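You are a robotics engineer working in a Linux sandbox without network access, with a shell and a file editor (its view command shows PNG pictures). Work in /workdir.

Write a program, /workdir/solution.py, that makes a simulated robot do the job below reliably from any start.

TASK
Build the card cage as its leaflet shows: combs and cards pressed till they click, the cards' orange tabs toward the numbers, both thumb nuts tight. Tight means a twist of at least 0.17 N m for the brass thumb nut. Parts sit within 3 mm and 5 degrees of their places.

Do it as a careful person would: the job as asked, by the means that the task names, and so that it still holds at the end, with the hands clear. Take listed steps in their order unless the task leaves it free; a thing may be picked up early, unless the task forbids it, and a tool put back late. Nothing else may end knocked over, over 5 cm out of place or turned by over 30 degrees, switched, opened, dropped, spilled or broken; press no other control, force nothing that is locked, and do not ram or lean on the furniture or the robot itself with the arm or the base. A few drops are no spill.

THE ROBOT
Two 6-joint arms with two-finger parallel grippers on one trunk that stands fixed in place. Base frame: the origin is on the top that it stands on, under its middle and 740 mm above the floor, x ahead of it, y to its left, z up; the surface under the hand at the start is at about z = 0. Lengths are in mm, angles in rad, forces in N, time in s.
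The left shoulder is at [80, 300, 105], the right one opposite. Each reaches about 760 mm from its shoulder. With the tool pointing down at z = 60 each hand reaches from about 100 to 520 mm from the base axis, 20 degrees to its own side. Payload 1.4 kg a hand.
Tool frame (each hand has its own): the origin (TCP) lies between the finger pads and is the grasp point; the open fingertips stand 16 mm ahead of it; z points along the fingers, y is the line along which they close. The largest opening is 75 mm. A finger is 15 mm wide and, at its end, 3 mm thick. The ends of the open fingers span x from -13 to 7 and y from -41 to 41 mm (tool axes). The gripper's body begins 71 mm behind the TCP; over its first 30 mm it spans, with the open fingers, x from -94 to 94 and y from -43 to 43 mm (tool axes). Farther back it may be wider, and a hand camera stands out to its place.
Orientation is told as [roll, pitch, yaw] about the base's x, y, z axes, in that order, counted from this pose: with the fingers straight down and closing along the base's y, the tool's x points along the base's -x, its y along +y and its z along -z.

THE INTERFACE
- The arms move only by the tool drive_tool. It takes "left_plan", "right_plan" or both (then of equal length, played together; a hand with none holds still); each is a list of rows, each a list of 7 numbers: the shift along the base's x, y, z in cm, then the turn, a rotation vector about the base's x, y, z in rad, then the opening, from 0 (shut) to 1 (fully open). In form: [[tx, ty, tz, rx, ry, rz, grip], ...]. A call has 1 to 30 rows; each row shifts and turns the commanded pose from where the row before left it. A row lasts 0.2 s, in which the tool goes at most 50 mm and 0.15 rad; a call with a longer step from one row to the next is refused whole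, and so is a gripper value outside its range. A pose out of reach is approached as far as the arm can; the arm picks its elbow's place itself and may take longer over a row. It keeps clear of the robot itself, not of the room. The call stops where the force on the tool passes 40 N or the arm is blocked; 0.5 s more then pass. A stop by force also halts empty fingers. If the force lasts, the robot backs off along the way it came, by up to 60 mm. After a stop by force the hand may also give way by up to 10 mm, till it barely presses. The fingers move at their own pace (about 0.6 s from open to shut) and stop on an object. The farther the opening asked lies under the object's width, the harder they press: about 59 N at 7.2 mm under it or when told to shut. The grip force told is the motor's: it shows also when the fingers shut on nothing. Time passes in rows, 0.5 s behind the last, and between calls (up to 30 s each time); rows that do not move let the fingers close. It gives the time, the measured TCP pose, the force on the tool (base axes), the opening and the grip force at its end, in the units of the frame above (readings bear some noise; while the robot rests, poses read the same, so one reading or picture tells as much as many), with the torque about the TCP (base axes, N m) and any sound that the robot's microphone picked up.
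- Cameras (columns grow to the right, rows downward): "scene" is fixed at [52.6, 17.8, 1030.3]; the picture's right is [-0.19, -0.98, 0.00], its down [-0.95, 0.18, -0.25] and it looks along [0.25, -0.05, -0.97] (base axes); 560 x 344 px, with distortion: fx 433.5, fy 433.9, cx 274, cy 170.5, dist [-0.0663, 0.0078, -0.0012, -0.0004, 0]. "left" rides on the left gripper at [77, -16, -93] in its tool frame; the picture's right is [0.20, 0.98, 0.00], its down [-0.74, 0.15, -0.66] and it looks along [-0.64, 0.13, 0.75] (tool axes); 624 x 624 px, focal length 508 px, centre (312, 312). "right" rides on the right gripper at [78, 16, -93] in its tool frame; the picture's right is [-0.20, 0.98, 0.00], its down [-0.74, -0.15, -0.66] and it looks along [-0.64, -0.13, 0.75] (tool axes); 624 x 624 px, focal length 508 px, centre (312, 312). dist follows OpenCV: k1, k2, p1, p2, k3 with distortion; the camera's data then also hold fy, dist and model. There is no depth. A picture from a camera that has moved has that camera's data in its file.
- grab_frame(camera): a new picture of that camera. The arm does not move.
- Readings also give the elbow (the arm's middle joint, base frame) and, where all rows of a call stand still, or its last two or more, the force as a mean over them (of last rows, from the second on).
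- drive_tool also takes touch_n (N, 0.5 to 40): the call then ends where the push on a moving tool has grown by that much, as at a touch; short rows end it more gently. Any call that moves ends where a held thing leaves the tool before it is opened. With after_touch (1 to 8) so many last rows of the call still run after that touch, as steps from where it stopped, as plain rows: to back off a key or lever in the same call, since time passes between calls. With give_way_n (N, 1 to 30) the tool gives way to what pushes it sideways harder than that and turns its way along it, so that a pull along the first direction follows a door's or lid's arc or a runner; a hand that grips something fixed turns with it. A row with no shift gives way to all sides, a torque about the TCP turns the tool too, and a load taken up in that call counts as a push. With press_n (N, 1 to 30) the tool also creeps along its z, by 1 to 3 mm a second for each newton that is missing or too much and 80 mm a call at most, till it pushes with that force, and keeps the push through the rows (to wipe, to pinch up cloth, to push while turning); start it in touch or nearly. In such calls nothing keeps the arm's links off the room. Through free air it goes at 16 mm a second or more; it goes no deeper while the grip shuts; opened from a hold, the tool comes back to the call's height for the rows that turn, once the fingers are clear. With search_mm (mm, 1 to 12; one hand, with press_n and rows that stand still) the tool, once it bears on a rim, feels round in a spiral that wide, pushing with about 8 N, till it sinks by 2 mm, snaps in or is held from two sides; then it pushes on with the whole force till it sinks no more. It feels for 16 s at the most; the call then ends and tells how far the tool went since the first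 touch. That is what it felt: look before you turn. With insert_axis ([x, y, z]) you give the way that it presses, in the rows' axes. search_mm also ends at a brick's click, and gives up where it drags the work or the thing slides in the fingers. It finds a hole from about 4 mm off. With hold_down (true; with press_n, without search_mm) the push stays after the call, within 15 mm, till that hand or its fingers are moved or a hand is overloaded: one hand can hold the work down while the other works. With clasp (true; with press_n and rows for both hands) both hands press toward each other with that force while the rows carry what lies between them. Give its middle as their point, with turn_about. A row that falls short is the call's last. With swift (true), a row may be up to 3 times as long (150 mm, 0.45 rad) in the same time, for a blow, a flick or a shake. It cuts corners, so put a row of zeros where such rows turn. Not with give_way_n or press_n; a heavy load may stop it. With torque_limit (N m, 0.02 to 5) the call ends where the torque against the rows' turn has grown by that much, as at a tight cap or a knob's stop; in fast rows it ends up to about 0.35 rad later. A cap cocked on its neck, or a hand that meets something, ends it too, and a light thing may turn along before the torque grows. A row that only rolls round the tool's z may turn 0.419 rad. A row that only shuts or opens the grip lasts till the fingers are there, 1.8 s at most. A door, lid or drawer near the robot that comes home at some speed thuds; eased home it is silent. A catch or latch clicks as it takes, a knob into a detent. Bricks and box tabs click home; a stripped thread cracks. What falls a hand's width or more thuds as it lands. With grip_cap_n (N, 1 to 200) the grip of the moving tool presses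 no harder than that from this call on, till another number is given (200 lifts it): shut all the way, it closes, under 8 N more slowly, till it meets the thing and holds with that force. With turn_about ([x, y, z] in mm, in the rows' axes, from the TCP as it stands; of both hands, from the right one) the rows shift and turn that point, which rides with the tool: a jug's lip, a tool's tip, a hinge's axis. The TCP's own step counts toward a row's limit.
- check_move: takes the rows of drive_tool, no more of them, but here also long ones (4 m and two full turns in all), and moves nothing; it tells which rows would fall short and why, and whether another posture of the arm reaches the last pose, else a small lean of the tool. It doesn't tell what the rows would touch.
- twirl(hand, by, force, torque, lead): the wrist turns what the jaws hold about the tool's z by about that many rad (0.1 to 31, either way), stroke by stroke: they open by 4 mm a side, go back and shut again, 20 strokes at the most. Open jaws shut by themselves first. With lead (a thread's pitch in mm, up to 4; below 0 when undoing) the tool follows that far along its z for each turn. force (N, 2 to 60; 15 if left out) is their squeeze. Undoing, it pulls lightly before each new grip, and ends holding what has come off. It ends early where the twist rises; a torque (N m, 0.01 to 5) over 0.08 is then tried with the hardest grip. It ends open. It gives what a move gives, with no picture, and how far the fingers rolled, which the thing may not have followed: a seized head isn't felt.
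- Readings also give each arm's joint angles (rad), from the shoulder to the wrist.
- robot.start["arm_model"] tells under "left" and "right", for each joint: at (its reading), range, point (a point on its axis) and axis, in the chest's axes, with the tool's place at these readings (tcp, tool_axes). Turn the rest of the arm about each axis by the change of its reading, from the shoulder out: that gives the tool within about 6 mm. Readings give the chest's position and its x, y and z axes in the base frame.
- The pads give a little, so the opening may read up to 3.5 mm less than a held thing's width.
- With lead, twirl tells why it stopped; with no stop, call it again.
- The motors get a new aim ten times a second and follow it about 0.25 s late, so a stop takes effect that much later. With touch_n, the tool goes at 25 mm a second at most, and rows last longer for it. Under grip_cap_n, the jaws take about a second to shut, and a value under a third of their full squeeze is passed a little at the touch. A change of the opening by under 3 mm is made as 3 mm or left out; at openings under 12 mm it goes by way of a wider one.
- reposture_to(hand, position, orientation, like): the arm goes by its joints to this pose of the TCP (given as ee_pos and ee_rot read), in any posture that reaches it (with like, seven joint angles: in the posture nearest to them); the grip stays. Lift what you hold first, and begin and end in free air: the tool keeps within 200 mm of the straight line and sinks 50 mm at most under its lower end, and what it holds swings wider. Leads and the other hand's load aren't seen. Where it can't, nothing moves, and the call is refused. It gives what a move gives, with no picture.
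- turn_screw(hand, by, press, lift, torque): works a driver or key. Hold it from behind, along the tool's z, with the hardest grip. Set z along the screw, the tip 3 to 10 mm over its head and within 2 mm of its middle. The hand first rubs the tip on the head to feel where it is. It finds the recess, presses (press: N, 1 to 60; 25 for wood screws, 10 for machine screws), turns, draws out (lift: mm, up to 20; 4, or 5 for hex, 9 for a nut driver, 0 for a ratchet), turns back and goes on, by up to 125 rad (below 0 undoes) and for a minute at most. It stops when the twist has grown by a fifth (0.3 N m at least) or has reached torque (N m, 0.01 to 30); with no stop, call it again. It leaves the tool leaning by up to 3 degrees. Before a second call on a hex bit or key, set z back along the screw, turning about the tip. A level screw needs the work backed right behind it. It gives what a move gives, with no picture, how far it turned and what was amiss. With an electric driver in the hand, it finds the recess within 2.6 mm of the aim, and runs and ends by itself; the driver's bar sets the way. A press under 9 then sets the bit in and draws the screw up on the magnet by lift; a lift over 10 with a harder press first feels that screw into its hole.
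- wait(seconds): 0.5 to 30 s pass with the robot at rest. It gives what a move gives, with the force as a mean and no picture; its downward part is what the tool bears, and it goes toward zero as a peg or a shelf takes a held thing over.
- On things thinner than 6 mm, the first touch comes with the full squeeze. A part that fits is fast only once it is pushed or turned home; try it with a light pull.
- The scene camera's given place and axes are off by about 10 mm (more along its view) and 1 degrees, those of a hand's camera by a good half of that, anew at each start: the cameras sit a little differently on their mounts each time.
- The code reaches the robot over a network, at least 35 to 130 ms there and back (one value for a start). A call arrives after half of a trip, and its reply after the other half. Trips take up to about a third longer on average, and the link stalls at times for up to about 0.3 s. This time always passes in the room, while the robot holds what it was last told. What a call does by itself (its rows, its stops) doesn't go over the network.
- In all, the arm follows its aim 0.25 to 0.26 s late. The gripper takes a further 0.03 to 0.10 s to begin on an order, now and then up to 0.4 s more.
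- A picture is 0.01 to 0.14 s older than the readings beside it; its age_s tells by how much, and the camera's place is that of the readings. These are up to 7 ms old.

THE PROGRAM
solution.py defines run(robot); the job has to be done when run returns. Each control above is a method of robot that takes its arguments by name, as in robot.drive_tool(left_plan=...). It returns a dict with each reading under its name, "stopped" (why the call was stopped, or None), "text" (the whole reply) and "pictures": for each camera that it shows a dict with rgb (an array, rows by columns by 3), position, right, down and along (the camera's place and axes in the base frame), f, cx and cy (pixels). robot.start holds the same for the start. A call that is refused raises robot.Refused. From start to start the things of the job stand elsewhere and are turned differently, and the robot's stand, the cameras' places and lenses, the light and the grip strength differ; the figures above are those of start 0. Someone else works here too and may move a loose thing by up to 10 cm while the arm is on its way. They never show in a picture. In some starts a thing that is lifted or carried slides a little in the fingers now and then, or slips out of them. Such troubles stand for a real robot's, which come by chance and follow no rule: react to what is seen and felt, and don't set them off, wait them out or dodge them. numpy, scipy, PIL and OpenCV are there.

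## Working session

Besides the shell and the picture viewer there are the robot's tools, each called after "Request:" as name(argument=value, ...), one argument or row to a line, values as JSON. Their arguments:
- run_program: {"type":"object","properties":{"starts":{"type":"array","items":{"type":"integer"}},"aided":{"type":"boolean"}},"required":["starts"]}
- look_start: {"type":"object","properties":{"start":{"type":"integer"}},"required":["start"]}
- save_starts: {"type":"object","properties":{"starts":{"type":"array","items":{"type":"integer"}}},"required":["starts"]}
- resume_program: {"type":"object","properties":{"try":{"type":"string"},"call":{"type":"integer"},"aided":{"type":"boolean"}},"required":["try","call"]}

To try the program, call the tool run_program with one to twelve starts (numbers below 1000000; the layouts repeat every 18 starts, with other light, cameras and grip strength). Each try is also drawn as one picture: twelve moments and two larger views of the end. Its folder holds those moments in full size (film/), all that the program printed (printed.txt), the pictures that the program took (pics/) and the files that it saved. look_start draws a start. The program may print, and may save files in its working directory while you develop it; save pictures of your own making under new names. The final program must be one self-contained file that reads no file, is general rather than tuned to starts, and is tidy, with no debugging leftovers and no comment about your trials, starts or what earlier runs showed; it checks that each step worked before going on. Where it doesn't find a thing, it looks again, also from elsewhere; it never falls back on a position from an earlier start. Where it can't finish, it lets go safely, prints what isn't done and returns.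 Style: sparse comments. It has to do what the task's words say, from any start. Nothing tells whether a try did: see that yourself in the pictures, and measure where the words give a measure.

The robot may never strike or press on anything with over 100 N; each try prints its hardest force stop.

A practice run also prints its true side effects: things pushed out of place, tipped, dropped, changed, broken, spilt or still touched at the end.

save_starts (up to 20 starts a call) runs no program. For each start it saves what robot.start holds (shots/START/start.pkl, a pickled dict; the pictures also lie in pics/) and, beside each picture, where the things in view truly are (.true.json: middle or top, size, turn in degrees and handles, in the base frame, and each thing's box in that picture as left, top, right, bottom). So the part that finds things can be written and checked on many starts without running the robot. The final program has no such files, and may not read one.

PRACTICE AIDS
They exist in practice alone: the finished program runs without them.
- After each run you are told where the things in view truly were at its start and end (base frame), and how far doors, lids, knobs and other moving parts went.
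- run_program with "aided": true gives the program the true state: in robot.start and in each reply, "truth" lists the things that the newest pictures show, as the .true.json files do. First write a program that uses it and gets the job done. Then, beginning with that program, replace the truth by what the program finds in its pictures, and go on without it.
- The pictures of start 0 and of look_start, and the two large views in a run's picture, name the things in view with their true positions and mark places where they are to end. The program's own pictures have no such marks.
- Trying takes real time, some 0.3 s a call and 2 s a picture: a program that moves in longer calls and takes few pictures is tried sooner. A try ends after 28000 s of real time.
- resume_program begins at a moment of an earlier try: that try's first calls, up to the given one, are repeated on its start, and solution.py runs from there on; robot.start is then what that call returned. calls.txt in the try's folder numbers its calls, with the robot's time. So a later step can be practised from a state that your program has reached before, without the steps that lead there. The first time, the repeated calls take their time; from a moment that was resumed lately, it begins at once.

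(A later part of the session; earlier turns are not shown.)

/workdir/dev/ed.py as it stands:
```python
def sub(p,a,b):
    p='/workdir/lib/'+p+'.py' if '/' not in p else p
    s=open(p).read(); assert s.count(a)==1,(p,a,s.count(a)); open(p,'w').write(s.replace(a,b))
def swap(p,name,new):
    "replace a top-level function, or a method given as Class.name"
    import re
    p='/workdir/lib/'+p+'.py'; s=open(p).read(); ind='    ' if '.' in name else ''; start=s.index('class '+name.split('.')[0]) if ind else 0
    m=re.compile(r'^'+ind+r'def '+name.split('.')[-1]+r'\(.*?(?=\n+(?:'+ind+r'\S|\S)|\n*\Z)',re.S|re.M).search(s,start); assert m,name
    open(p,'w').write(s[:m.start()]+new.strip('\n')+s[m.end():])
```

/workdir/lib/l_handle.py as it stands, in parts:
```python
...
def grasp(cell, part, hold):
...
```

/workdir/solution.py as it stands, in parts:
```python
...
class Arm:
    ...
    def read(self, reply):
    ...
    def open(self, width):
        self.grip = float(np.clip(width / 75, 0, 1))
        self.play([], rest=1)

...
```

```bash
cd /workdir && cat lib/i_kinds.py lib/j_survey.py lib/k_plan.py
```

```text
# ---------------------------------------------------------------- kinds of parts

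X, Y = np.eye(3)[:2]
Grasp = collections.namedtuple('Grasp', 'cost G width')


def grasps(width, points, closings, approach, pitches, cost=0., depth=16):
    """Tool poses in a part's frame: each point lies `depth` ahead of the TCP, with the tool pitched about it."""
    found = []
    for (k, point), closing, pitch in itertools.product(enumerate(points), closings, pitches):
        R = np.array([np.cross(closing, approach), closing, approach]).T @ Ry(pitch)
        G = T(R, point - depth * R[:, 2] - 6.5 * abs(np.sin(pitch)) * approach * (depth > 15))
        found.append(Grasp(cost + .1 * k + 2 * (pitch - pitches[0]) ** 2, G, width))
    return found


def turns(n, span=2 * PI):
    return np.arange(n) * span / n


def likes(n, height=None):
    """The moves that take a part into itself: n turns, and turning it over if its height is given."""
    upright = [T(Rz(a)) for a in turns(n)]
    return upright + [M @ T(Rx(PI), [0, 0, height]) for M in upright if height]


@dataclasses.dataclass(eq=False)
class Kind:
    """What the parts of one kind share. Heights count from the seat."""
    rests: list  # ways to rest at the start: pose and turns
    fallen: list  # further ways to rest after a fall
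    doubt: np.ndarray  # spread of a pose that the plan has given
    stand: Shape = None
    likes: list = None
    grasps: list = None
    stages: tuple = ()  # heights at which it is lined up, and how closely
    caught: float = 0.  # below this height it is on its way into the seat
    seated: float = 2.2  # below this height it has arrived
    points: tuple = ((0, 0, 0),)  # what has to meet the cage
    clicks: bool = False


PITCHES = (-.2, -.35, -.05, -.5, .12, -.65, .3, -.8)
FEW = (-.2, -.5, .12, -.75)
FLAT = spread([4, 4, 1.], [.015, .015, .05])
COMBS = Kind(
    [(T(), turns(60, PI)), (T(Ry(PI / 2), [-17.6, 0, 6]), turns(120))], [], FLAT, None, likes(2),
    grasps(12, box([0], (0, 14, -14, 42, -42), [18]), [X], -UP, PITCHES)
    + grasps(35.2, box([-4.4], (14, -14, 42, -42, 70, -70, 91, -91), [17.6]), [UP, -UP], -X, FEW)
    + grasps(12, box([0], (42, -42, 14, -14, 70, -70), [16]), [X], UP, FEW, .3),
    ((15, 1.2),), 7, 3, ((0, PIN_Y, 0), (0, -PIN_Y, 0)), True)
CARD_KIND = Kind(
    [(T(p=[0, 0, 5]), turns(48))], [(T(Rx(s * PI / 2), [0, s * 31, 2]), turns(48)) for s in (1, -1)], FLAT,
    HOLDER, likes(1),
    grasps(1.6, box((-2, -14, 12), [0], [45]), [Y, -Y], -UP, PITCHES)
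    + grasps(1.6, box([31], [0], (30, 42)), [Y, -Y], -X, FEW, .5),
    ((27, 1.5), (10, 1.)), 7.5, 3, ((-40, 0, 7), (40, 0, 7)), True)
PILLARS = Kind(
    [(T(p=[0, 0, 4]), [0])], [(T(Ry(PI / 2), [-34, 0, 7.45]), turns(24, PI))], FLAT, PEG, likes(24, 68.3),
    grasps(15, box([0], [0], (42, 52, 30)), [Y], -UP, (-.5, -.7, -.9, -1.1), depth=8)
    + grasps(15, box([-5.7], [0], (34, 50, 18)), [Y], -X, (-.2, -.5, .2, .5), .5),
    ((90, 1.),), 79)
BARS = Kind(
    [(T(p=[0, 0, 6]), turns(60, PI))], [], spread([4, 4, 4.], [.1, .1, .04]), None, likes(2),
    grasps(20, box([0], (14, -14, 42, -42), [1.6]), [X], -UP, PITCHES)
    + grasps(20, box([0], (42, -42, 70, -70), [6.6]), [X], UP, FEW, .3),
    ((22, 1.2),), 12, 2.5, ((0, STUD_Y, 0), (0, -STUD_Y, 0)))
NUTS = Kind(
    [(T(), [0])], [(T(Rx(PI), [0, 0, 13]), [0])], FLAT, None, likes(24),
    grasps(24.8, box([0], [0], [3]), [Y], -UP, (*PITCHES, .45, .6)),
    ((13.5, 1.),), 7.5, 7.5)
TRAYS = Kind([(T(), turns(9, PI / 2))], [], FLAT)
RESTS = Kind([(T(), turns(12, PI))], [], FLAT)

# The leaflet's steps: name, shape, kind and seat.
STEPS = ([('comb', COMB, COMBS, T(p=[x, 0, 0])) for x in (PIN_X, -PIN_X)]
         + [(name + ' card', CARD[name], CARD_KIND, T(p=[0, (3 - k) * PITCH, 5.9])) for k, name in enumerate(CARDS)]
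         + [('pillar', PILLAR, PILLARS, T(p=[0, y, 0])) for y in (STUD_Y, -STUD_Y)]
         + [('bar', BAR, BARS, T(p=[0, 0, 68.3]))]
         + [('nut', NUT, NUTS, T(p=[0, y, 76.5])) for y in (STUD_Y, -STUD_Y)])


# ---------------------------------------------------------------- getting to know the room

PLAINNESS = ('bar', 'red card', 'green card', 'yellow card', 'blue card', 'pillar', 'nut', 'black card', 'comb',
             'white card')


def learn_camera(arm):
    """Finds the camera's white and its place on the hand."""
    views = []
    for turn in (0, .45, .9):
        q = ik(arm.side, T(DOWN, [220, 300 * SIGN[arm.side], 140]))
        arm.move(np.r_[-turn * SIGN[arm.side], q[1:]])
        views.append(arm.look())
    arm.white = table_white(views)
    arm.find_mount([view.picture for view in views])
    arm.park()


def find_cage(cell):
    for y, arm in itertools.product((-140, 60, -300, 260), cell.arms[::-1]):
        view = cell.glance(arm, box((300, 480), (y - 130, y + 130), [10]), 400)
        if view is None:
            continue
        plan = Plan([view], (200, y - 300), (600, y + 300), [])
        for score, M in plan.candidates(BOARD_TOP, T(p=[0, 0, BOARD]), np.arange(-6, 7) * .08, 2):
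            cell.cage = Thing('cage', CAGE, M)
            cell.forget(FRAME, spread([25, 25, .3], [.001, .001, .1]))
            if score > .1 and cell.sight(view, cell.cage, .6, 100):
                cell.add(cell.cage)
                return arm
            cell.cage = None
    raise Trouble('the cage is not to be seen')


def calibrate(cell, arm):
    """Learns an arm's errors from views of the cage."""
    views = []
    for _ in range(9):
        view = cell.glance(arm, at(cell.cage.M, box((-50, 0, 50), np.arange(-2, 3) * 55, [13])), 240, views)
        views += [view] if view else []
        anchored = [view for view in views if view.anchor is not None]
        if len(anchored) == 5:
            break
    return anchored


def patch(cell, x=(-400, 240), y=(-365, 485)):
    """Corners of a patch of the table, given from the cage's middle."""
    middle = cell.cage.M[:2, 3]
    return np.maximum(middle + (x[0], y[0]), (20, -900)), middle + (x[1], y[1])


def find_leaflet(cell, views):
    for times in (2, 4):
        cell.scan(*patch(cell, (60, 140), (-340, 340)), times, views)
        plan = Plan(views, *patch(cell, (50, 220), (-365, 400)), cell.scenery())
        score, M = plan.candidates(LEAFLET_FOOT, T(), np.arange(-20, 21) * .015, 1)[0]
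        if score > .35:
            cell.add(Thing('leaflet', LEAFLET, M @ T(p=[85, 0, 0])))
            cell.unseen.pop()
            return


def variants(thing, M):
    """Poses that are easily mistaken for M."""
    if thing.kind is COMBS:
        over = [M @ T(Rx(PI), [0, 0, 35.2])] if M[2, 2] < .5 else []
        return [M @ T(p=[0, y, 0]) for y in (14, -14, 28, -28)] + over
    if thing.kind is BARS:
        level = T(Rz(np.arctan2(-M[0, 1], M[1, 1])), at(M, BAR.middle))
        return [level @ T(Ry(roll)) @ T(p=-BAR.middle) for roll in (0, .25, -.25, .5, -.5)]
    return [M @ T(Rz(PI))] if thing.kind is CARD_KIND else []


def find(cell, things, views, low, high, fallen=False):
    """Looks for things within a patch of the table, and gives those that it has not found."""
    plan, missing = Plan(views, low, high, cell.scenery()), []
    for thing in things:
        kind = thing.kind
        stand = [kind.stand] if kind.stand and not fallen else []
        taken = [each.centre for each in cell.things if each.name == 'stand' and kind is RESTS]

        def tried(M):
            return refine(thing.shape, M, kind.doubt, views, cell.scenery() + [(shape, M) for shape in stand])

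        options = [option for rest, angles in kind.rests + kind.fallen * fallen
                   for option in plan.candidates(thing.shape, rest, angles, 3, taken)]
        fits = [tried(M) for score, M in options if score > max(.15, .65 * max(map(first, options)))]
        for share, M in sorted(fits, key=first, reverse=True)[:1 + (kind is COMBS)]:
            fits += map(tried, variants(thing, M) if share > .25 else [])
        share, M = max(fits, key=first, default=(0, None))
        if share > (.6 if kind is RESTS else .47):
            thing.M = M
            new = [thing] + [Thing('stand', shape, M) for shape in stand]
            plan.cover([(each.shape, each.M) for each in map(cell.add, new)])
        else:
            missing.append(thing)
    return missing


def explore(cell):
    """Calibrates the arms and finds everything; gives the parts."""
    for arm in cell.arms:
        arm.park()
    for arm in cell.arms:
        learn_camera(arm)
    arm = find_cage(cell)
    views = calibrate(cell, arm)
    cell.add(Thing('bench', BENCH, cell.cage.M))
    cell.unseen[1:] = [block((cell.cage.M[0, 3] + 62, 900), (-900, 900), (0, 275))]
    views += calibrate(cell, arm.other)
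    cell.fix_frame()
    for view in views:
        D = cell.cage.M @ inv(view.anchor)
        view.C, view.covers = D @ view.C, [(shape, D @ M) for shape, M in view.covers]
    cell.things[-1].M = cell.cage.M
    find_leaflet(cell, views)
    parts = [Thing(name, shape, kind=kind) for name, shape, kind, _ in STEPS]
    missing = [Thing('tray', TRAY, kind=TRAYS)] + sorted(parts, key=lambda part: PLAINNESS.index(part.name))
    missing += [Thing('rest', REST, kind=RESTS) for _ in range(2)]
    for times in (3, 5, 8):
        missing = find(cell, missing, cell.scan(*patch(cell), times, views), *patch(cell))
        if not set(missing) & set(parts):
            break
    del cell.unseen[0]
    return parts


# ---------------------------------------------------------------- planning holds

# An arm with its tool's pose G in a part's frame. The fingers open by `spare` beyond the part's width, and come
# in at G @ askew where they cannot come in squarely.
Hold = collections.namedtuple('Hold', 'cost arm G width spare askew', defaults=[np.eye(4)])
Way = collections.namedtuple('Way', 'cost first meeting last')
APPROACH, LIFT, HAND_OVER = 45, 40, 3.
SKEWS = [(.3 + 3 * abs(lean) + .2 * short, T(p=[0, 0, 16 - short]) @ T(Rx(lean)) @ T(p=[0, 0, -16]))
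         for lean in (0, .12, -.12, .24, -.24) for short in (0, 2, 4) if lean or short]


def back(tool, by):
    return moved(tool, -by * tool[:3, 2])


def lean(tool):
    return np.arccos(np.clip(-tool[2, 2], -1, 1))


def ease(arm, poses, least=.03):
    """The cost and the postures of some tool poses; None if one is out of reach."""
    qs = []
    for M in poses:
        qs.append(arm.solve(M))
        if leeway(qs[-1]) < least:
            return None
    return .03 / (min(map(leeway, qs)) + .02) + .1 * qs[0][5] ** 2 + .3 * qs[0][4] ** 2, qs


def tightness(room):
    return 4 / max(room, .1) ** 1.2


def room_for(arm, part, qs, width):
    return arm.clearance(qs, width, ignore=[part], other=(PARK[arm.other.side], 75))[:, 0].min()


def best_hold(arm, part, M, grasp, rise, spares, askew=np.eye(4)):
    """The best way for an arm to hold a part at M by a grasp, under any of the part's likenesses; or None."""
    options, best = [], None
    for like in part.kind.likes:
        tool = M @ like @ grasp.G @ askew
        if tool[2, 2] < -.3 and (way := ease(arm, [tool, moved(tool, rise * UP), back(tool, APPROACH)])):
            options.append((*way, like @ grasp.G))
    for cost, qs, G in sorted(options, key=first):
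        for spare in spares:
            if best and best.cost <= cost + tightness(spare / 2 + 1):
                break
            balls = carried(M @ G @ askew, hand_balls(grasp.width + spare))
            if (balls[:, 2] - balls[:, 3]).min() > .2 and room_for(arm, part, qs[:1], grasp.width + spare) > 1:
                room = room_for(arm, part, [*qs, (qs[0] + qs[2]) / 2], grasp.width + spare)
                total = cost + tightness(min(room, spare / 2 + 1))
                if room > 1 and (not best or total < best.cost):
                    best = Hold(total, arm, G, grasp.width, spare, askew)
    return best and best._replace(cost=best.cost + grasp.cost)


def stand_of(cell, part):
    return next((thing for thing in cell.things if thing.name == 'stand' and norm(gap(thing.M, part.M)[:3]) < 10), None)


def rise(cell, part):
    """How far a part has to be lifted to be free."""
    x, y, z = np.abs(at(inv(cell.cage.M), part.M[:3, 3]))
    pinned = part.kind is PILLARS and x < 5 and abs(y - STUD_Y) < 5
    return max(LIFT, (STUD_TOP + 12 - z) * pinned)


def ways_to_take(cell, part):
    """Holds by which a part can be picked up, the best first."""
    def holds(extra, askew):
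        found = (best_hold(arm, part, part.M, grasp, rise(cell, part), (24, 14, 8), askew)
                 for arm in cell.arms for grasp in part.kind.grasps)
        return [hold._replace(cost=hold.cost + extra) for hold in found if hold]

    ways = holds(0, np.eye(4))
    for extra, askew in sorted(SKEWS, key=first):
        if min(map(first, ways), default=np.inf) > extra + .9 and not stand_of(cell, part):
            ways += holds(extra, askew)
    return sorted(ways, key=first)


@functools.cache
def meeting_poses(side):
    places = RNG.uniform((170, -150, 150), (340, 150, 320), (8000, 3))
    return [M for M in map(T, Rotation.random(8000, RNG).as_matrix(), places) if leeway(ik(side, M)) > .12]


def meeting(part, giver, taker):
    """A posture of the giver in which the other arm can take a part over, and that arm's hold; or None."""
    def hand(hold, G, away):
        return carried(back(G, away), hand_balls(hold.width + 20))

    def apart(G, stages):
        return min(ball_distance(hand(giver, giver.G, a), hand(taker, G, b)) for a, b in stages)

    options = [(apart(G, [(0, 0)]), G) for G in (like @ taker.G for like in part.kind.likes)]
    for room, G in sorted(options, key=first, reverse=True)[:2]:
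        if room < 7 or apart(G, [(0, 20), (0, APPROACH), (20, 0), (APPROACH, 0)]) < 7:
            continue
        step = inv(giver.G) @ G
        ranked = [(min(leeway(ik(giver.arm.side, M)), leeway(ik(taker.arm.side, M @ step))), M)
                  for M in meeting_poses(giver.arm.side)]
        for _, M in sorted(ranked, key=first, reverse=True)[:15]:
            mine, theirs = (ease(hold.arm, [N, back(N, APPROACH)], .1) for hold, N in ((giver, M), (taker, M @ step)))
            if not mine or not theirs:
                continue
            a, b = mine[1][0], theirs[1][0]
            alone = giver.arm.clearance(mine[1], giver.width, (part.shape, giver.G), [part], (PARK[taker.arm.side], 75))
            rooms = [taker.arm.clearance(theirs[1], taker.width + 20, None, [part], (a, giver.width), 60).min(),
                     giver.arm.clearance(mine[1], giver.width + 20, None, [part], (b, taker.width), 60).min()]
            if alone.min() > 20 and min(rooms) > 6:
                return a, taker._replace(G=G, spare=20)
    return None


def first_holds(cell, part):
    arm = cell.holder(part)
    return [arm.hold._replace(cost=0, G=arm.G)] if arm else ways_to_take(cell, part)


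def plan(cell, part, goal):
    """The cheapest way of a part to a pose, with at most two hand-overs; or None."""
    def ending(arm, grasp):
        return best_hold(arm, part, goal, grasp, part.kind.stages[0][0] + 10, (12, 7))

    def met(a, b):
        key = a.arm, id(a.G), id(b.G)
        if key not in known:
            known[key] = meeting(part, a, b)
        return known[key]

    starts, known = first_holds(cell, part), {}
    ways = [(a.cost + b.cost, [a, b]) for a in starts if (b := ending(a.arm, Grasp(0, a.G, a.width)))]
    if starts and part.kind is not NUTS and min(map(first, ways), default=np.inf) > HAND_OVER + starts[0].cost:
        ends = sorted(filter(None, (ending(arm, grasp) for arm in cell.arms for grasp in part.kind.grasps)), key=first)
        ways += [(a.cost + HAND_OVER + b.cost, [a, b, b]) for a in starts for b in ends if a.arm is not b.arm]
        for arm in cell.arms:
            ways += [(a.cost + 2 * HAND_OVER + grasp.cost + b.cost, [a, Hold(0, arm.other, *grasp[1:], 20), b, b])
                     for a in [a for a in starts if a.arm is arm][:12] for grasp in part.kind.grasps
                     for b in [b for b in ends if b.arm is arm][:12]]
    for cost, holds in sorted(ways, key=first):
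        if all(met(a, b) for a, b in zip(holds[:-2], holds[1:])):
            return Way(cost, holds[0], met(*holds[:2]) if len(holds) > 2 else None, holds[-1])
    return None


def free_places(cell, part):
    """Poses for a part on the bare table, the roomiest and handiest first."""
    boxes, rests = cell.boxes([part]), [rest for rest, _ in part.kind.rests + part.kind.fallen]
    poses = [T(Rz(turn), spot) @ rest for spot in box(np.arange(160, 350, 20), np.arange(-300, 200, 20), [0])
             for rest in rests for turn in ([0] if part.kind is NUTS else turns(4))]
    rooms = [box_distances(carried(M, part.shape.balls[::3]), boxes).min() for M in poses]
    ranked = [(.1 * norm(M[:2, 3] - (270, -100)) - min(room, 45), M) for M, room in zip(poses, rooms) if room > 12]
    return [M for _, M in sorted(ranked, key=first)[:60]]


def hemmed_in(cell, part):
    """Whether a part would be hard to pick up beside the built cage."""
    things = cell.things
    cell.things = [thing for thing in things if thing.kind in (None, TRAYS, RESTS, NUTS)]
    cell.things += [Thing(name, shape, cell.cage.M @ seat) for name, shape, kind, seat in STEPS if kind is not NUTS]
    cost = min(map(first, ways_to_take(cell, part)), default=np.inf)
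    cell.things = things
    return cost


def turning_holds(cell, nut):
    """The holds, all round a nut on its stud, through which one arm can best turn it clockwise."""
    options = []
    for arm, grasp in itertools.product(cell.arms, NUTS.grasps):
        holds = []
        for turn in -turns(48):
            G = T(Rz(turn)) @ grasp.G
            way = ease(arm, [nut.M @ G, moved(nut.M @ G, 8 * UP), back(nut.M @ G, 25)], .07)
            free = way and room_for(arm, nut, way[1][:1], grasp.width + 12) > 2
            holds.append(Hold(way[0] + grasp.cost, arm, G, grasp.width, 12) if free else None)
        for k, n in itertools.product(range(48), (4, 6, 8, 11, 14, 17)):
            run = (holds + holds)[k:k + n]
            if all(run) and ease(arm, [back(nut.M @ run[0].G, APPROACH)]):
                options.append((np.mean([hold.cost for hold in run]) + 10 / n, run))
    if not options:
        raise Trouble('no arm can turn it')
    return min(options, key=first)[1]
```

```bash
cd /workdir && cat lib/l_handle.py lib/m_job.py; cat dev/log.py dev/dog.py dev/lg
```

```text
# ---------------------------------------------------------------- handling parts

IN_HAND = spread([2.5, .7, 2.5], [.02, .04, .02])
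SLID = spread([9, 1, 7], [.03, .15, .03])
AT_REST = spread([3, 3, 1.5], [.02, .02, .03])
CREEP = spread([.4, .1, .4], [.002, .005, .002])


def watch(cell, *arms):
    """Looks at the part in work with some arms' cameras; tells whether any saw it."""
    return any([cell.sight(cell.observe(arm), cell.part) for arm in arms])


def lose(cell, part):
    for arm in cell.arms:
        arm.held = None
    cell.things.remove(part)
    cell.part = None
    raise Trouble('the %s is not where it was' % part.name)


def seek(cell, part):
    """Looks for a part round its last known place, and then all over the table."""
    low, high = patch(cell)
    rounds, views = [((low, high), 3), ((low, high), 6)], []
    if part.M is not None:
        near = np.clip(part.centre[:2] - 170, low, high - 200), np.clip(part.centre[:2] + 170, low + 200, high)
        rounds = [(near, 2), (near, 4)] + rounds
    for corners, times in rounds:
        if not find(cell, [part], cell.scan(*corners, times, views), *corners, fallen=True):
            part.fresh = True
            return
    raise Trouble('the %s is nowhere to be seen' % part.name)


def gripping(arm, hold):
    return max(.2, hold.width - 5) < arm.width < hold.width + 5


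def check_grip(cell, arm):
    if not gripping(arm, arm.hold):
        lose(cell, arm.held)


def locate(cell, *arms):
    """Finds anew how a held part sits between the fingers."""
    part = cell.part
    check_grip(cell, cell.holder(part))
    cell.cov[PART, PART] += CREEP
    if watch(cell, *arms):
        return True
    cell.focus(part, SLID)
    return watch(cell, *arms)


def reach_for(cell, part, hold):
    """Brings open fingers round a part, guided by their camera, and shuts them."""
    arm, stand, planned = hold.arm, stand_of(cell, part), part.M

    def goal(away=0):
        return back(part.M @ hold.G @ hold.askew, away)

    arm.open(hold.width + hold.spare)
    arm.move(arm.solve(goal(APPROACH)))
    if cell.holder(part):
        cell.forget(arm.slack, spread(4, .012))
    else:
        cell.focus(part, AT_REST)
    trusted, part.fresh = part.fresh or cell.holder(part), False
    if not (watch(cell, arm) or trusted) or not cell.holder(part) and norm(gap(part.M, planned)[:3]) > 12:
        lose(cell, part)
    if stand:
        stand.M = part.M
    arm.glide(goal(18))
    arm.settle(goal(18))
    watch(cell, arm)
    arm.settle(goal(18), 1)
    if arm.glide(goal(1.5), 4, touch_n=12)['stopped'] and gap(goal(), arm.tool)[:3] @ arm.tool[:3, 2] > 4:
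        raise Trouble('the fingers met something')
    arm.settle(goal(), 1, tries=2)
    arm.shut()


def grasp(cell, part, hold):
    arm = hold.arm
    arm.other.park()
    reach_for(cell, part, hold)
    if not gripping(arm, hold):
        lose(cell, part)
    arm.held, arm.hold, arm.G, part.home = part, hold, hold.G, part.M
    cell.focus(part, IN_HAND)


def take(cell, part, hold):
    arm, height = hold.arm, rise(cell, part)
    grasp(cell, part, hold)
    part.clicked = False
    arm.glide(moved(arm.tool, 12 * UP), 3)
    arm.glide(moved(arm.tool, (height - 12) * UP))
    locate(cell, arm)


def let_go(arm, spare):
    arm.held = None
    arm.open(arm.hold.width + spare)
    withdraw(arm, APPROACH)


def withdraw(arm, by):
    """Backs the fingers off as far as the arm can, up to some length."""
    for length in (by, by * .7, by * .4):
        if ease(arm, [back(arm.tool, length)], -.02):
            arm.glide(back(arm.tool, 10), 3)
            arm.glide(back(arm.tool, length - 10))
            return


def hand_over(cell, part, q, hold):
    giver, taker = cell.holder(part), hold.arm
    taker.park()
    giver.move(q)
    locate(cell, giver)
    reach_for(cell, part, hold)
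    if not gripping(taker, hold):
        raise Trouble('the other hand missed the %s' % part.name)
    taker.held, taker.hold, taker.G = part, hold, hold.G
    let_go(giver, 20)
    giver.park()
    cell.focus(part, IN_HAND)
    locate(cell, taker)


def relabel(arm, G):
    """Counts a held part as the likeness of itself that G holds."""
    arm.G, arm.held.M = G, arm.tool @ inv(G)


def relax(arm, force=3):
    """Leaves just a light, straight push on a held part."""
    for _ in range(4):
        arm.push(force, arm.held.centre)
        if norm(arm.force - force * UP) < 5:
            break


def set_down(cell, part, places):
    """Puts a part down at the first of some places that its hand can get to, picking it up first if need be."""
    for place, start in itertools.product(places, first_holds(cell, part)[:4]):
        if best_hold(start.arm, part, place, Grasp(0, start.G, start.width), LIFT, (14,)):
            break
    else:
        raise Trouble('no place for the %s' % part.name)
    arm = start.arm
    if not arm.held:
        take(cell, part, start)
    end = best_hold(arm, part, place, Grasp(0, arm.G, start.width), LIFT, (14, 8))
    if not end:
        raise Trouble('the %s sits askew' % part.name)
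    relabel(arm, end.G)
    arm.move(arm.solve(moved(place, 30 * UP) @ arm.G))
    locate(cell, arm)
    arm.settle(moved(place, 20 * UP) @ arm.G)
    arm.glide(moved(place, -3 * UP) @ arm.G, 3, touch_n=7)
    relax(arm)
    let_go(arm, end.spare)
    part.M, part.hemmed = T(place[:3, :3], [*part.M[:2, 3], place[2, 3]]), None


def fetch(cell, part, goal):
    """Gets a part into a hand that can put it at a goal; gives that arm."""
    for _ in range(7):
        way, arm = plan(cell, part, goal), cell.holder(part)
        if not way:
            set_down(cell, part, free_places(cell, part))
        elif not arm:
            take(cell, part, way.first)
        elif way.meeting:
            hand_over(cell, part, *way.meeting)
        else:
            relabel(arm, way.last.G)
            arm.hold = way.last
            return arm
    raise Trouble('no hold on the %s will do' % part.name)


def recover(cell):
    """Frees both hands after a mishap."""
    for arm in cell.arms:
        if arm.held and not gripping(arm, arm.hold):
            with contextlib.suppress(Trouble):
                lose(cell, arm.held)
    for arm in sorted(cell.arms, key=lambda arm: bool(arm.held)):
        with contextlib.suppress(Trouble):
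            if arm.held:
                for _ in range(6):
                    if arm.clearance([arm.q], load=arm.load).min() < 10:
                        arm.glide(moved(arm.tool, 20 * UP), 4, touch_n=20)
            elif arm.clearance([arm.q]).min() < 12:
                if not arm.grip:
                    arm.open(arm.width + 10)
                withdraw(arm, APPROACH)


# ---------------------------------------------------------------- the job

FORCES = (10, 16, 22, 26, 30, 34, 37, 40, 46)
TIGHT, LEAD = .3, .8


def offset(part, goal):
    """How far a part is beside a goal, and how far above it."""
    d = at(inv(goal) @ part.M, part.kind.points) - part.kind.points
    return norm(d[:, :2]).max(), d[:, 2].mean()


def caught(part, goal):
    """Whether a part stands in its seat, if not yet all the way down; counts it as the likeness nearest to it."""
    part.M = min((part.M @ like for like in part.kind.likes), key=lambda M: norm(gap(M, goal)[3:]))
    beside, above = offset(part, goal)
    return beside < 3 and above < part.kind.caught and part.M[:3, 2] @ goal[:3, 2] > np.cos(.1)


def second_eye(cell, arm, part, goal, tools):
    """Sets the other arm's camera to watch a part and its seat from the side; gives the arms that see them."""
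    corners, mine = box(*zip(part.shape.low, part.shape.high)), arm.camera(arm.q)[:3, 2]
    points = np.vstack([at(part.M, corners), at(goal, corners[1::2]), at(cell.cage.M, box((-48, 48), (-108, 108), [36]))])
    aimed = cell.aim(arm.other, points, 200, lambda C, q: 2 * abs(C[:3, 2] @ mine), ignore=[part],
                     passing=[arm.solve(tool) for tool in tools])
    return [arm.other, arm] if aimed else [arm]


def follow(cell, eyes):
    if not locate(cell, *eyes):
        raise Trouble('the %s is not to be seen in the hand' % cell.part.name)


def line_up(cell, eyes, goal, within):
    arm = eyes[-1]
    for k in range(7):
        beside, above = offset(arm.held, goal)
        if beside < within * (1 + k / 8) and abs(above) < 2.2:
            return
        arm.glide(goal @ arm.G, 4, **({'touch_n': 10} if above > 5 else {}))
        arm.settle(goal @ arm.G, .6, at(inv(arm.G), arm.held.kind.points), 3)
        follow(cell, eyes)
    raise Trouble('the %s does not line up' % arm.held.name)


def enter(cell, eyes, goal):
    """Lowers a held part till it rests on its seat; tells whether it found its way in."""
    arm, part = eyes[-1], cell.part
    for _ in range(8):
        height = max(-3, offset(part, goal)[1] - 32)
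        arm.glide(moved(goal, height * UP) @ arm.G, 2.5, touch_n=8)
        follow(cell, eyes)
        above = offset(part, goal)[1]
        if above > part.kind.caught or above < 7.5:
            break
    return above < part.kind.caught


def press(cell, arm):
    """Pushes a held part down ever harder, till it clicks."""
    part = arm.held
    for force in FORCES:
        if part.clicked or force > 20 and lean(arm.tool) > .55:
            break
        if arm.push(force, at(part.M, np.mean(part.kind.points, 0)))['stopped']:
            break


def release(cell, eyes):
    """Lets go of the part in work and looks where it stays."""
    arm, part = eyes[-1], cell.part
    relax(arm)
    let_go(arm, arm.hold.spare)
    cell.focus(part, spread(2, .015))
    if not watch(cell, *eyes) and not part.clicked:
        lose(cell, part)


def press_anew(cell, part, goal):
    """Grips a part that stands in its seat from straight above, and presses it home."""
    hold = min(ways_to_take(cell, part), key=lambda hold: hold.cost + 3 * lean(part.M @ hold.G), default=None)
    if hold:
        grasp(cell, part, hold)
        press(cell, hold.arm)
        release(cell, [hold.arm])


def insert(cell, arm, goal):
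    """Carries a held part to its seat, puts it in, lets go and checks it."""
    part, kind = arm.held, arm.held.kind
    hover = moved(goal, (kind.stages[0][0] + 10) * UP)
    arm.other.park()
    arm.move(arm.solve(hover @ arm.G))
    eyes = second_eye(cell, arm, part, goal, [goal @ arm.G, back(goal @ arm.G, APPROACH)])
    cell.focus(part, SLID)
    follow(cell, eyes)
    if not ease(arm, [goal @ arm.G, hover @ arm.G], 0) or room_for(arm, part, [arm.solve(moved(goal, 2 * UP) @ arm.G)], arm.width) < .5:
        raise Trouble('the %s has slid in the fingers' % part.name)
    for attempt in range(4):
        aim = moved(goal, RNG.normal(0, .3 * attempt, 3) * (1, 1, 0))
        for height, within in kind.stages[-1 if attempt else 0:]:
            line_up(cell, eyes, moved(aim, height * UP), within)
        if enter(cell, eyes, aim):
            break
        arm.glide(moved(arm.tool, 5 * UP), 3)
    else:
        raise Trouble('the %s does not go in' % part.name)
    if kind.clicks:
        press(cell, arm)
    else:
        relax(arm, 7)
    release(cell, eyes)


def stroke(arm, nut, holds, hard):
    """Grips a nut and turns it: briskly under a light grip, or slowly to the full twist. Tells if the twist ended it."""
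    G = holds[0].G
    arm.settle(nut.M @ G, 1)
    arm.shut(200 if hard else 12)
    if not gripping(arm, holds[0]):
        raise Trouble('the fingers missed the nut')
    start, span = arm.tool @ inv(G), (len(holds) - 1) * 2 * PI / 48
    angles = np.linspace(0, min(span, .6), 30) if hard else np.linspace(0, span, len(holds))
    qs = [arm.solve(moved(start, -(LEAD * a / 2 / PI + .5) * UP) @ T(Rz(-a)) @ G) for a in angles]
    ended = arm.play(qs, torque_limit=TIGHT if hard else .12)['stopped'] or hard and arm.torque @ UP > TIGHT
    arm.open(holds[0].width + 10)
    return bool(ended)


def tighten(cell, nut, goal):
    """Runs a nut down its stud till it is snug, and then tightens it till it twice withstands the full twist."""
    nut.M = moved(goal, offset(nut, goal)[1] * UP)
    holds = turning_holds(cell, nut)
    arm, ended = holds[0].arm, 0
    arm.hold = holds[0]
    arm.other.park()
    arm.open(holds[0].width + 12)
    arm.move(arm.solve(back(nut.M @ holds[0].G, APPROACH)))
    cell.observe(arm)
    arm.glide(back(nut.M @ holds[0].G, 18))
    for k in range(30 + 600 // len(holds)):
        if k % 3 == 0 or ended == 1:
            cell.focus(nut, spread([.5, .5, 1.5], .005))
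            watch(cell, arm)
            nut.M = moved(goal, max(0, offset(nut, goal)[1]) * UP)
        ended = ended + 1 if stroke(arm, nut, holds, ended > 0) else 0
        if ended == 3:
            break
        behind = [hold for hold in holds if gap(arm.tool, nut.M @ hold.G)[5] < .05]
        arm.play([arm.solve(nut.M @ hold.G) for hold in holds[len(behind) - 1::-1]])
    withdraw(arm, APPROACH)
    if ended < 3 or offset(nut, goal)[1] > 2.5:
        raise Trouble('the nut does not get tight')


def choose(cell, spares, goals):
    """The one of some like parts that had best go in first."""
    def cost(order):
        places, total = [part.M for part in order], 0
        for part, goal in zip(order, goals):
            way = plan(cell, part, goal)
            total, part.M = total + (way.cost if way else 20), goal
        for part, M in zip(order, places):
            part.M = M
        return total

    known = [part for part in spares if part in cell.things]
    return min(itertools.permutations(known), key=cost)[0] if len(known) > 1 else (known or spares)[0]


def rescue_nuts(cell):
    """Moves nuts into the open that the growing cage would shut in."""
    for nut in [thing for thing in cell.things if thing.kind is NUTS]:
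        if nut.hemmed is None:
            nut.hemmed = hemmed_in(cell, nut)
        if nut.hemmed > 3 and any(hold.cost < nut.hemmed - 1 for hold in first_holds(cell, nut)):
            set_down(cell, nut, free_places(cell, nut))


def persist(cell, action, attempts=7):
    for left in range(attempts)[::-1]:
        try:
            return action()
        except (Trouble, cell.robot.Refused) as trouble:
            recover(cell)
            if not left:
                raise Trouble(trouble) from None
            print('trying again:', trouble)


def fit(cell, part, goal):
    """Gets a part into its seat, from wherever it is."""
    lost = part not in cell.things
    if lost:
        seek(cell, part)
    if not (lost and caught(part, goal)):
        insert(cell, fetch(cell, part, goal), goal)
    if part.kind.clicks and not part.clicked and caught(part, goal):
        press_anew(cell, part, goal)
    if not caught(part, goal) or offset(part, goal)[1] > part.kind.seated or part.kind.clicks and not part.clicked:
        raise Trouble('the %s is not home' % part.name)


def build(cell, parts):
    for k, (name, shape, kind, seat) in list(enumerate(STEPS))[sum(part.done for part in parts):]:
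        if kind in (COMBS, CARD_KIND):
            with contextlib.suppress(Trouble):
                persist(cell, lambda: rescue_nuts(cell), 3)
        goals = [cell.cage.M @ step[3] for step in STEPS[k:] if step[0] == name]
        part = choose(cell, [part for part in parts if part.name == name and not part.done], goals)
        persist(cell, lambda: fit(cell, part, goals[0]))
        if kind is NUTS:
            persist(cell, lambda: tighten(cell, part, goals[0]), 3)
        part.M, part.done, cell.part = goals[0], True, None
        if kind is COMBS:
            cell.things.remove(part)
            cell.cage.shape = cell.cage.shape.joined(shape, seat)
        checkpoint(cell, parts, k)


def run(robot):
    cell, parts = Cell(robot), []
    try:
        parts = explore(cell)
        checkpoint(cell, parts, -1)
        build(cell, parts)
    except (Trouble, robot.Refused) as trouble:
        print('Stopped: %s. Not done: %s.' % (trouble, ', '.join(
            step[0] for step in STEPS[sum(part.done for part in parts):])))
    for arm in cell.arms:
        with contextlib.suppress(Trouble, robot.Refused):
            if arm.held:
                set_down(cell, arm.held, [arm.held.home] + free_places(cell, arm.held))
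        with contextlib.suppress(Trouble, robot.Refused):
            arm.park()


DEBUG = False
import os, pickle, time, traceback, glob, sys
LOG = []
T0 = time.time()
_call, _look = Arm.call, Arm.look
_print, _out = print, open('dev.txt', 'w')
def say(*a, **k): _print(*a, **k, file=_out, flush=True)
def print(*a, **k): say('PRINT', *a, **k); _print(*a, **k)
def call(self, control, **kw):
    r = _call(self, control, **kw)
    c = self.cell
    c.truth = r.get('truth') or getattr(c, 'truth', None)
    c.n = getattr(c, 'n', 0) + 1
    c.t = r['time']
    extra = [l for l in r['text'].split('\n') if l and 'joints allow' not in l and not l.startswith(('left_', 'right_', 'time', 'chest', 'stops so far'))]
    if extra or r['stopped']: say('   [%d] %s %s' % (c.n, self.side, control), [e[:150] for e in extra] or r['stopped'], self.force)
    return r
def look(self):
    got = {}
    robot = self.cell.robot
    class R:
        def __getattr__(s, k): return getattr(robot, k)
        def grab_frame(s, **kw):
            got['r'] = robot.grab_frame(**kw); return got['r']
    self.cell.robot = R()
    snap_log()
    before = self.reading
    try: v = _look(self)
    finally: self.cell.robot = robot
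    if os.environ.get('X') or DEBUG: say('    look gap', self.side, dd(self.reading, before), [k for k in got['r'] if k not in ('pictures', 'truth')][:30] if len(LOG) < 1 else '')
    c = self.cell
    c.n = getattr(c, 'n', 0) + 1
    c.truth = got['r'].get('truth') or getattr(c, 'truth', None)
    if got['r'].get('heard'): say('   heard in look', got['r']['heard'])
    pic = dict(v.picture); pic['rgb'] = None
    LOG.append(dict(side=self.side, pic=pic, view=v, cell=c, n=c.n, q=self.q.copy(), width=self.width, truth=got['r'].get('truth'), held=self.held and self.held.name))
    v.index = len(LOG) - 1
    return v
def name_of(shape):
    for k, s in list(CARD.items()) + list(globals().items()):
        if s is shape and k not in ('shape', 's'): return k
    return 'CAGE'
def snap_log():
    if LOG and 'view' in LOG[-1]:
        e = LOG[-1]; v, c = e.pop('view'), e.pop('cell')
        e.update(C=v.C, white=np.array(v.white), covers=[(name_of(s), M) for s, M in v.covers], things=[(name_of(t.shape), t.M.copy(), t is c.part) for t in c.things], combs=(len(c.cage.shape.bulk) - len(CAGE.bulk)) if c.cage else 0)
_play = Arm.play
def play(self, *a, **k):
    snap_log(); return _play(self, *a, **k)
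Arm.call, Arm.look, Arm.play = call, look, play
def save_log():
    snap_log(); pickle.dump(LOG, open('log.pkl', 'wb')); say('real time %.0f cpu %.0f' % (time.time() - T0, time.process_time()))
np.set_printoptions(precision=2, suppress=True, linewidth=200)
def dd(A, B): return gap(A, B) * [1, 1, 1, 57.3, 57.3, 57.3]
WORD = {'red card': 'power', 'black card': 'processor', 'green card': 'memory', 'blue card': 'video', 'yellow card': 'sound', 'white card': 'port', 'nut': 'brass'}
def tru(cell, *words):
    for t in getattr(cell, 'truth', None) or []:
        if any(WORD.get(w, w) in t['name'] for w in words) and (not cell.part or norm(cell.part.centre - t['centre']) < 150): say('      truth', t['name'], t['centre'], t['yaw'], t['tilt'])
_sight = Cell.sight
def sight(self, view, thing, *a, **k):
    M = thing.M; fit = _sight(self, view, thing, *a, **k)
    if thing is not self.cage or not self.part:
        g = getattr(self, 'goal', None); near = g is not None and thing is self.part and norm(g[:2, 3] - thing.M[:2, 3]) < 25
        say('  pic %d [%d] %s %s' % (view.index, self.n, view.arm.side, thing.name), fit and '%d/%d %s' % (fit.found, fit.count, dd(fit.M, M).round(1)),
            'cage' if getattr(view, 'anchor', None) is not None else '', 'err %s' % dd(thing.M, g).round(1) if near else '')
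    return fit
Cell.sight = sight
_refine = refine
def refine(shape, M, *a, **k):
    share, N = _refine(shape, M, *a, **k); say('    refine', name_of(shape), at(N, shape.middle).round(), 'tilt %.0f share %.2f' % (np.degrees(np.arccos(N[2, 2])), share)); return share, N
_push = Arm.push
def push(self, force, point):
    r = _push(self, force, point); g = getattr(self.cell, 'goal', None)
    say('    push', force, 'F', self.force, 'T', self.torque, self.held and g is not None and dd(self.held.M, g).round(1)); return r
Arm.push = push
def desc(h): return '%s %.1f G%s z%s sp%d%s' % (h.arm.side[0], h.cost, h.G[:3, 3].round().astype(int), h.G[:3, 2].round(1), h.spare, ' skew %.2f %.0f' % (h.askew[2, 1], 16 - at(h.askew, [0, 0, 16])[2]) if h.askew[2, 3] else '')
def traced(name):
    f = globals()[name]
    def g(cell, *a, **k):
        say('>', name, '[%d] t=%.0f real=%.0f' % (getattr(cell, 'n', 0), getattr(cell, 't', 0), time.time() - T0), *[desc(x) if isinstance(x, Hold) else '%s %s' % (x.name, x.M is not None and x.centre.round()) if isinstance(x, Thing) else x.side if isinstance(x, Arm) else '' for x in a])
        if name in ('fit', 'tighten'): cell.goal = a[1]
        try: r = f(cell, *a, **k)
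        except Trouble as e: say('<', name, 'TROUBLE', e); raise
        finally:
            if name in ('take', 'insert', 'hand_over', 'enter', 'set_down', 'tighten', 'reach_for') and cell.part:
                say('<', name, 'widths', [x.width for x in cell.arms], cell.part.centre.round(1)); tru(cell, cell.part.name)
        return r
    globals()[name] = g
for _n in ('fit', 'take', 'hand_over', 'set_down', 'insert', 'enter', 'press', 'seek', 'recover', 'tighten', 'reach_for', 'lose', 'press_anew'): traced(_n)
_stroke = stroke
def stroke(arm, nut, holds, hard):
    r = _stroke(arm, nut, holds, hard)
    if hard or r: say('  stroke', hard, r, dd(arm.tool, nut.M @ holds[0].G), [t['yaw'] for t in arm.cell.truth or [] if 'brass' in t['name']])
    return r
def named():
    d = {k: v for k, v in globals().items() if isinstance(v, (Shape, Kind, type))}; d.update({'CARD ' + k: v for k, v in CARD.items()}); return d
def checkpoint(cell, parts, k):
    ids = {id(v): n for n, v in named().items()}; ids[id(cell.robot)] = 'robot'
    class P(pickle.Pickler):
        def persistent_id(s, o): return ids.get(id(o))
    P(open('ck_%s.pkl' % k, 'wb')).dump((cell, parts)); say('CHECKPOINT', k, 'call', cell.n, 'time', cell.t); save_log()
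def restore(robot, path):
    d = named(); d['robot'] = robot; run_, name = path.split('/')
    class U(pickle.Unpickler):
        def persistent_load(s, n): return d[n]
    return U(open(glob.glob('/workdir/runs/%s*/ck_%s.pkl' % (run_, name))[0], 'rb')).load()
RESUME = None
_run, _Cell, _explore = run, Cell, explore
def run(robot):
    global explore
    if RESUME:
        c, parts = restore(robot, RESUME)
        def init(cell, robot):
            cell.__dict__.update(c.__dict__)
            for arm in cell.arms: arm.cell = cell
            for thing in cell.things + parts:
                for k, v in vars(Thing('', NUT)).items(): vars(thing).setdefault(k, v)
        Cell.__init__ = init
        def explore(cell): return parts
    try: _run(robot)
    except Exception: say(traceback.format_exc()); _print(traceback.format_exc()[-600:])
    finally: save_log()


import os as _os, threading as _threading
_dog = _threading.Timer(LIMIT, _os._exit, [3]); _dog.daemon = True; _dog.start()
#!/bin/bash
# lg RUN [from-regex] [to-regex]
sed -n "/${2:-.}/,/${3:-^ZZZ}/p" /workdir/runs/$1/dev.txt | sed 's/stopped in row \([0-9]*\).*asked;[^]]*\]/touch \1/' | grep -v "^> reach_for\|^< reach_for\|^> fit\|^< fit\|^> recover" | cut -c1-${W:-160}
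```

```bash
cd /workdir && python3 - <<'E'
exec(open('/workdir/dev/ed.py').read())
sub('l_handle','def grasp(cell, part, hold):','def seize(cell, part, hold):')
sub('l_handle','    grasp(cell, part, hold)\n','    seize(cell, part, hold)\n')
sub('m_job','        grasp(cell, part, hold)\n','        seize(cell, part, hold)\n')
E
cat dev/p2.py | head -50; LIMIT=3600 ./mk dev/log.py && python3 -m pyflakes solution.py 2>/dev/null | head
```

```text
exec(open('/workdir/dev/lay.py').read())
def desc(h): return '%s %.1f G%s z%s sp%d%s'%(h.arm.side[0],h.cost,h.G[:3,3].round().astype(int),h.G[:3,2].round(1),h.spare,' skew %.2f %.0f'%(h.askew[2,1],16-at(h.askew,[0,0,16])[2]) if h.askew[2,3] else '')
for n in map(int,sys.argv[1:]):
    c,parts=layout(n)
    if 'leaflet' not in [t.name for t in c.things]: c.add(Thing('leaflet',LEAFLET,T(p=c.cage.M[:3,3]+[190 if n!=16 else 260,0,-BOARD])))
    print('layout',n)
    for p in parts:
        if p.kind is NUTS:
            t0=time.time(); h=hemmed_in(c,p); w=ways_to_take(c,p)
            if h>1.2: print('   NO WAY? nut',p.M[:2,3],'later %.1f'%h,'now',w and desc(w[0]),'spot',free_places(c,p)[0][:2,3],'%.0fs'%(time.time()-t0))
    for name,shape,kind,seat in STEPS:
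        t0=time.time(); opts=[]
        for p in parts:
            if p.name==name and not p.done:
                w=plan(c,p,c.cage.M@seat)
                if w: opts.append((w[0],p,w))
        if not opts: print('  ',name,'NO WAY','takes',[len(ways_to_take(c,p)) for p in parts if p.name==name and not p.done]); p=[p for p in parts if p.name==name and not p.done][0]
        else:
            _,p,w=min(opts,key=first)
            print('  ',name,'%.1f'%w[0],len(opts),desc(w[1]),'|','OVER '+desc(w[2][1]) if w[2] else '','|',desc(w[3]),'%.0fs'%(time.time()-t0),flush=True)
        p.done=True; p.M=c.cage.M@seat
        if kind is NUTS and n in (0,1,3,8,10):
            t0=time.time(); H=turning_holds(c,p); print('   NO WAY? turning',len(H),desc(H[0]),H[0].arm.solve(p.M@H[0].G),H[0].arm.solve(p.M@H[-1].G),'%.0fs'%(time.time()-t0))
```

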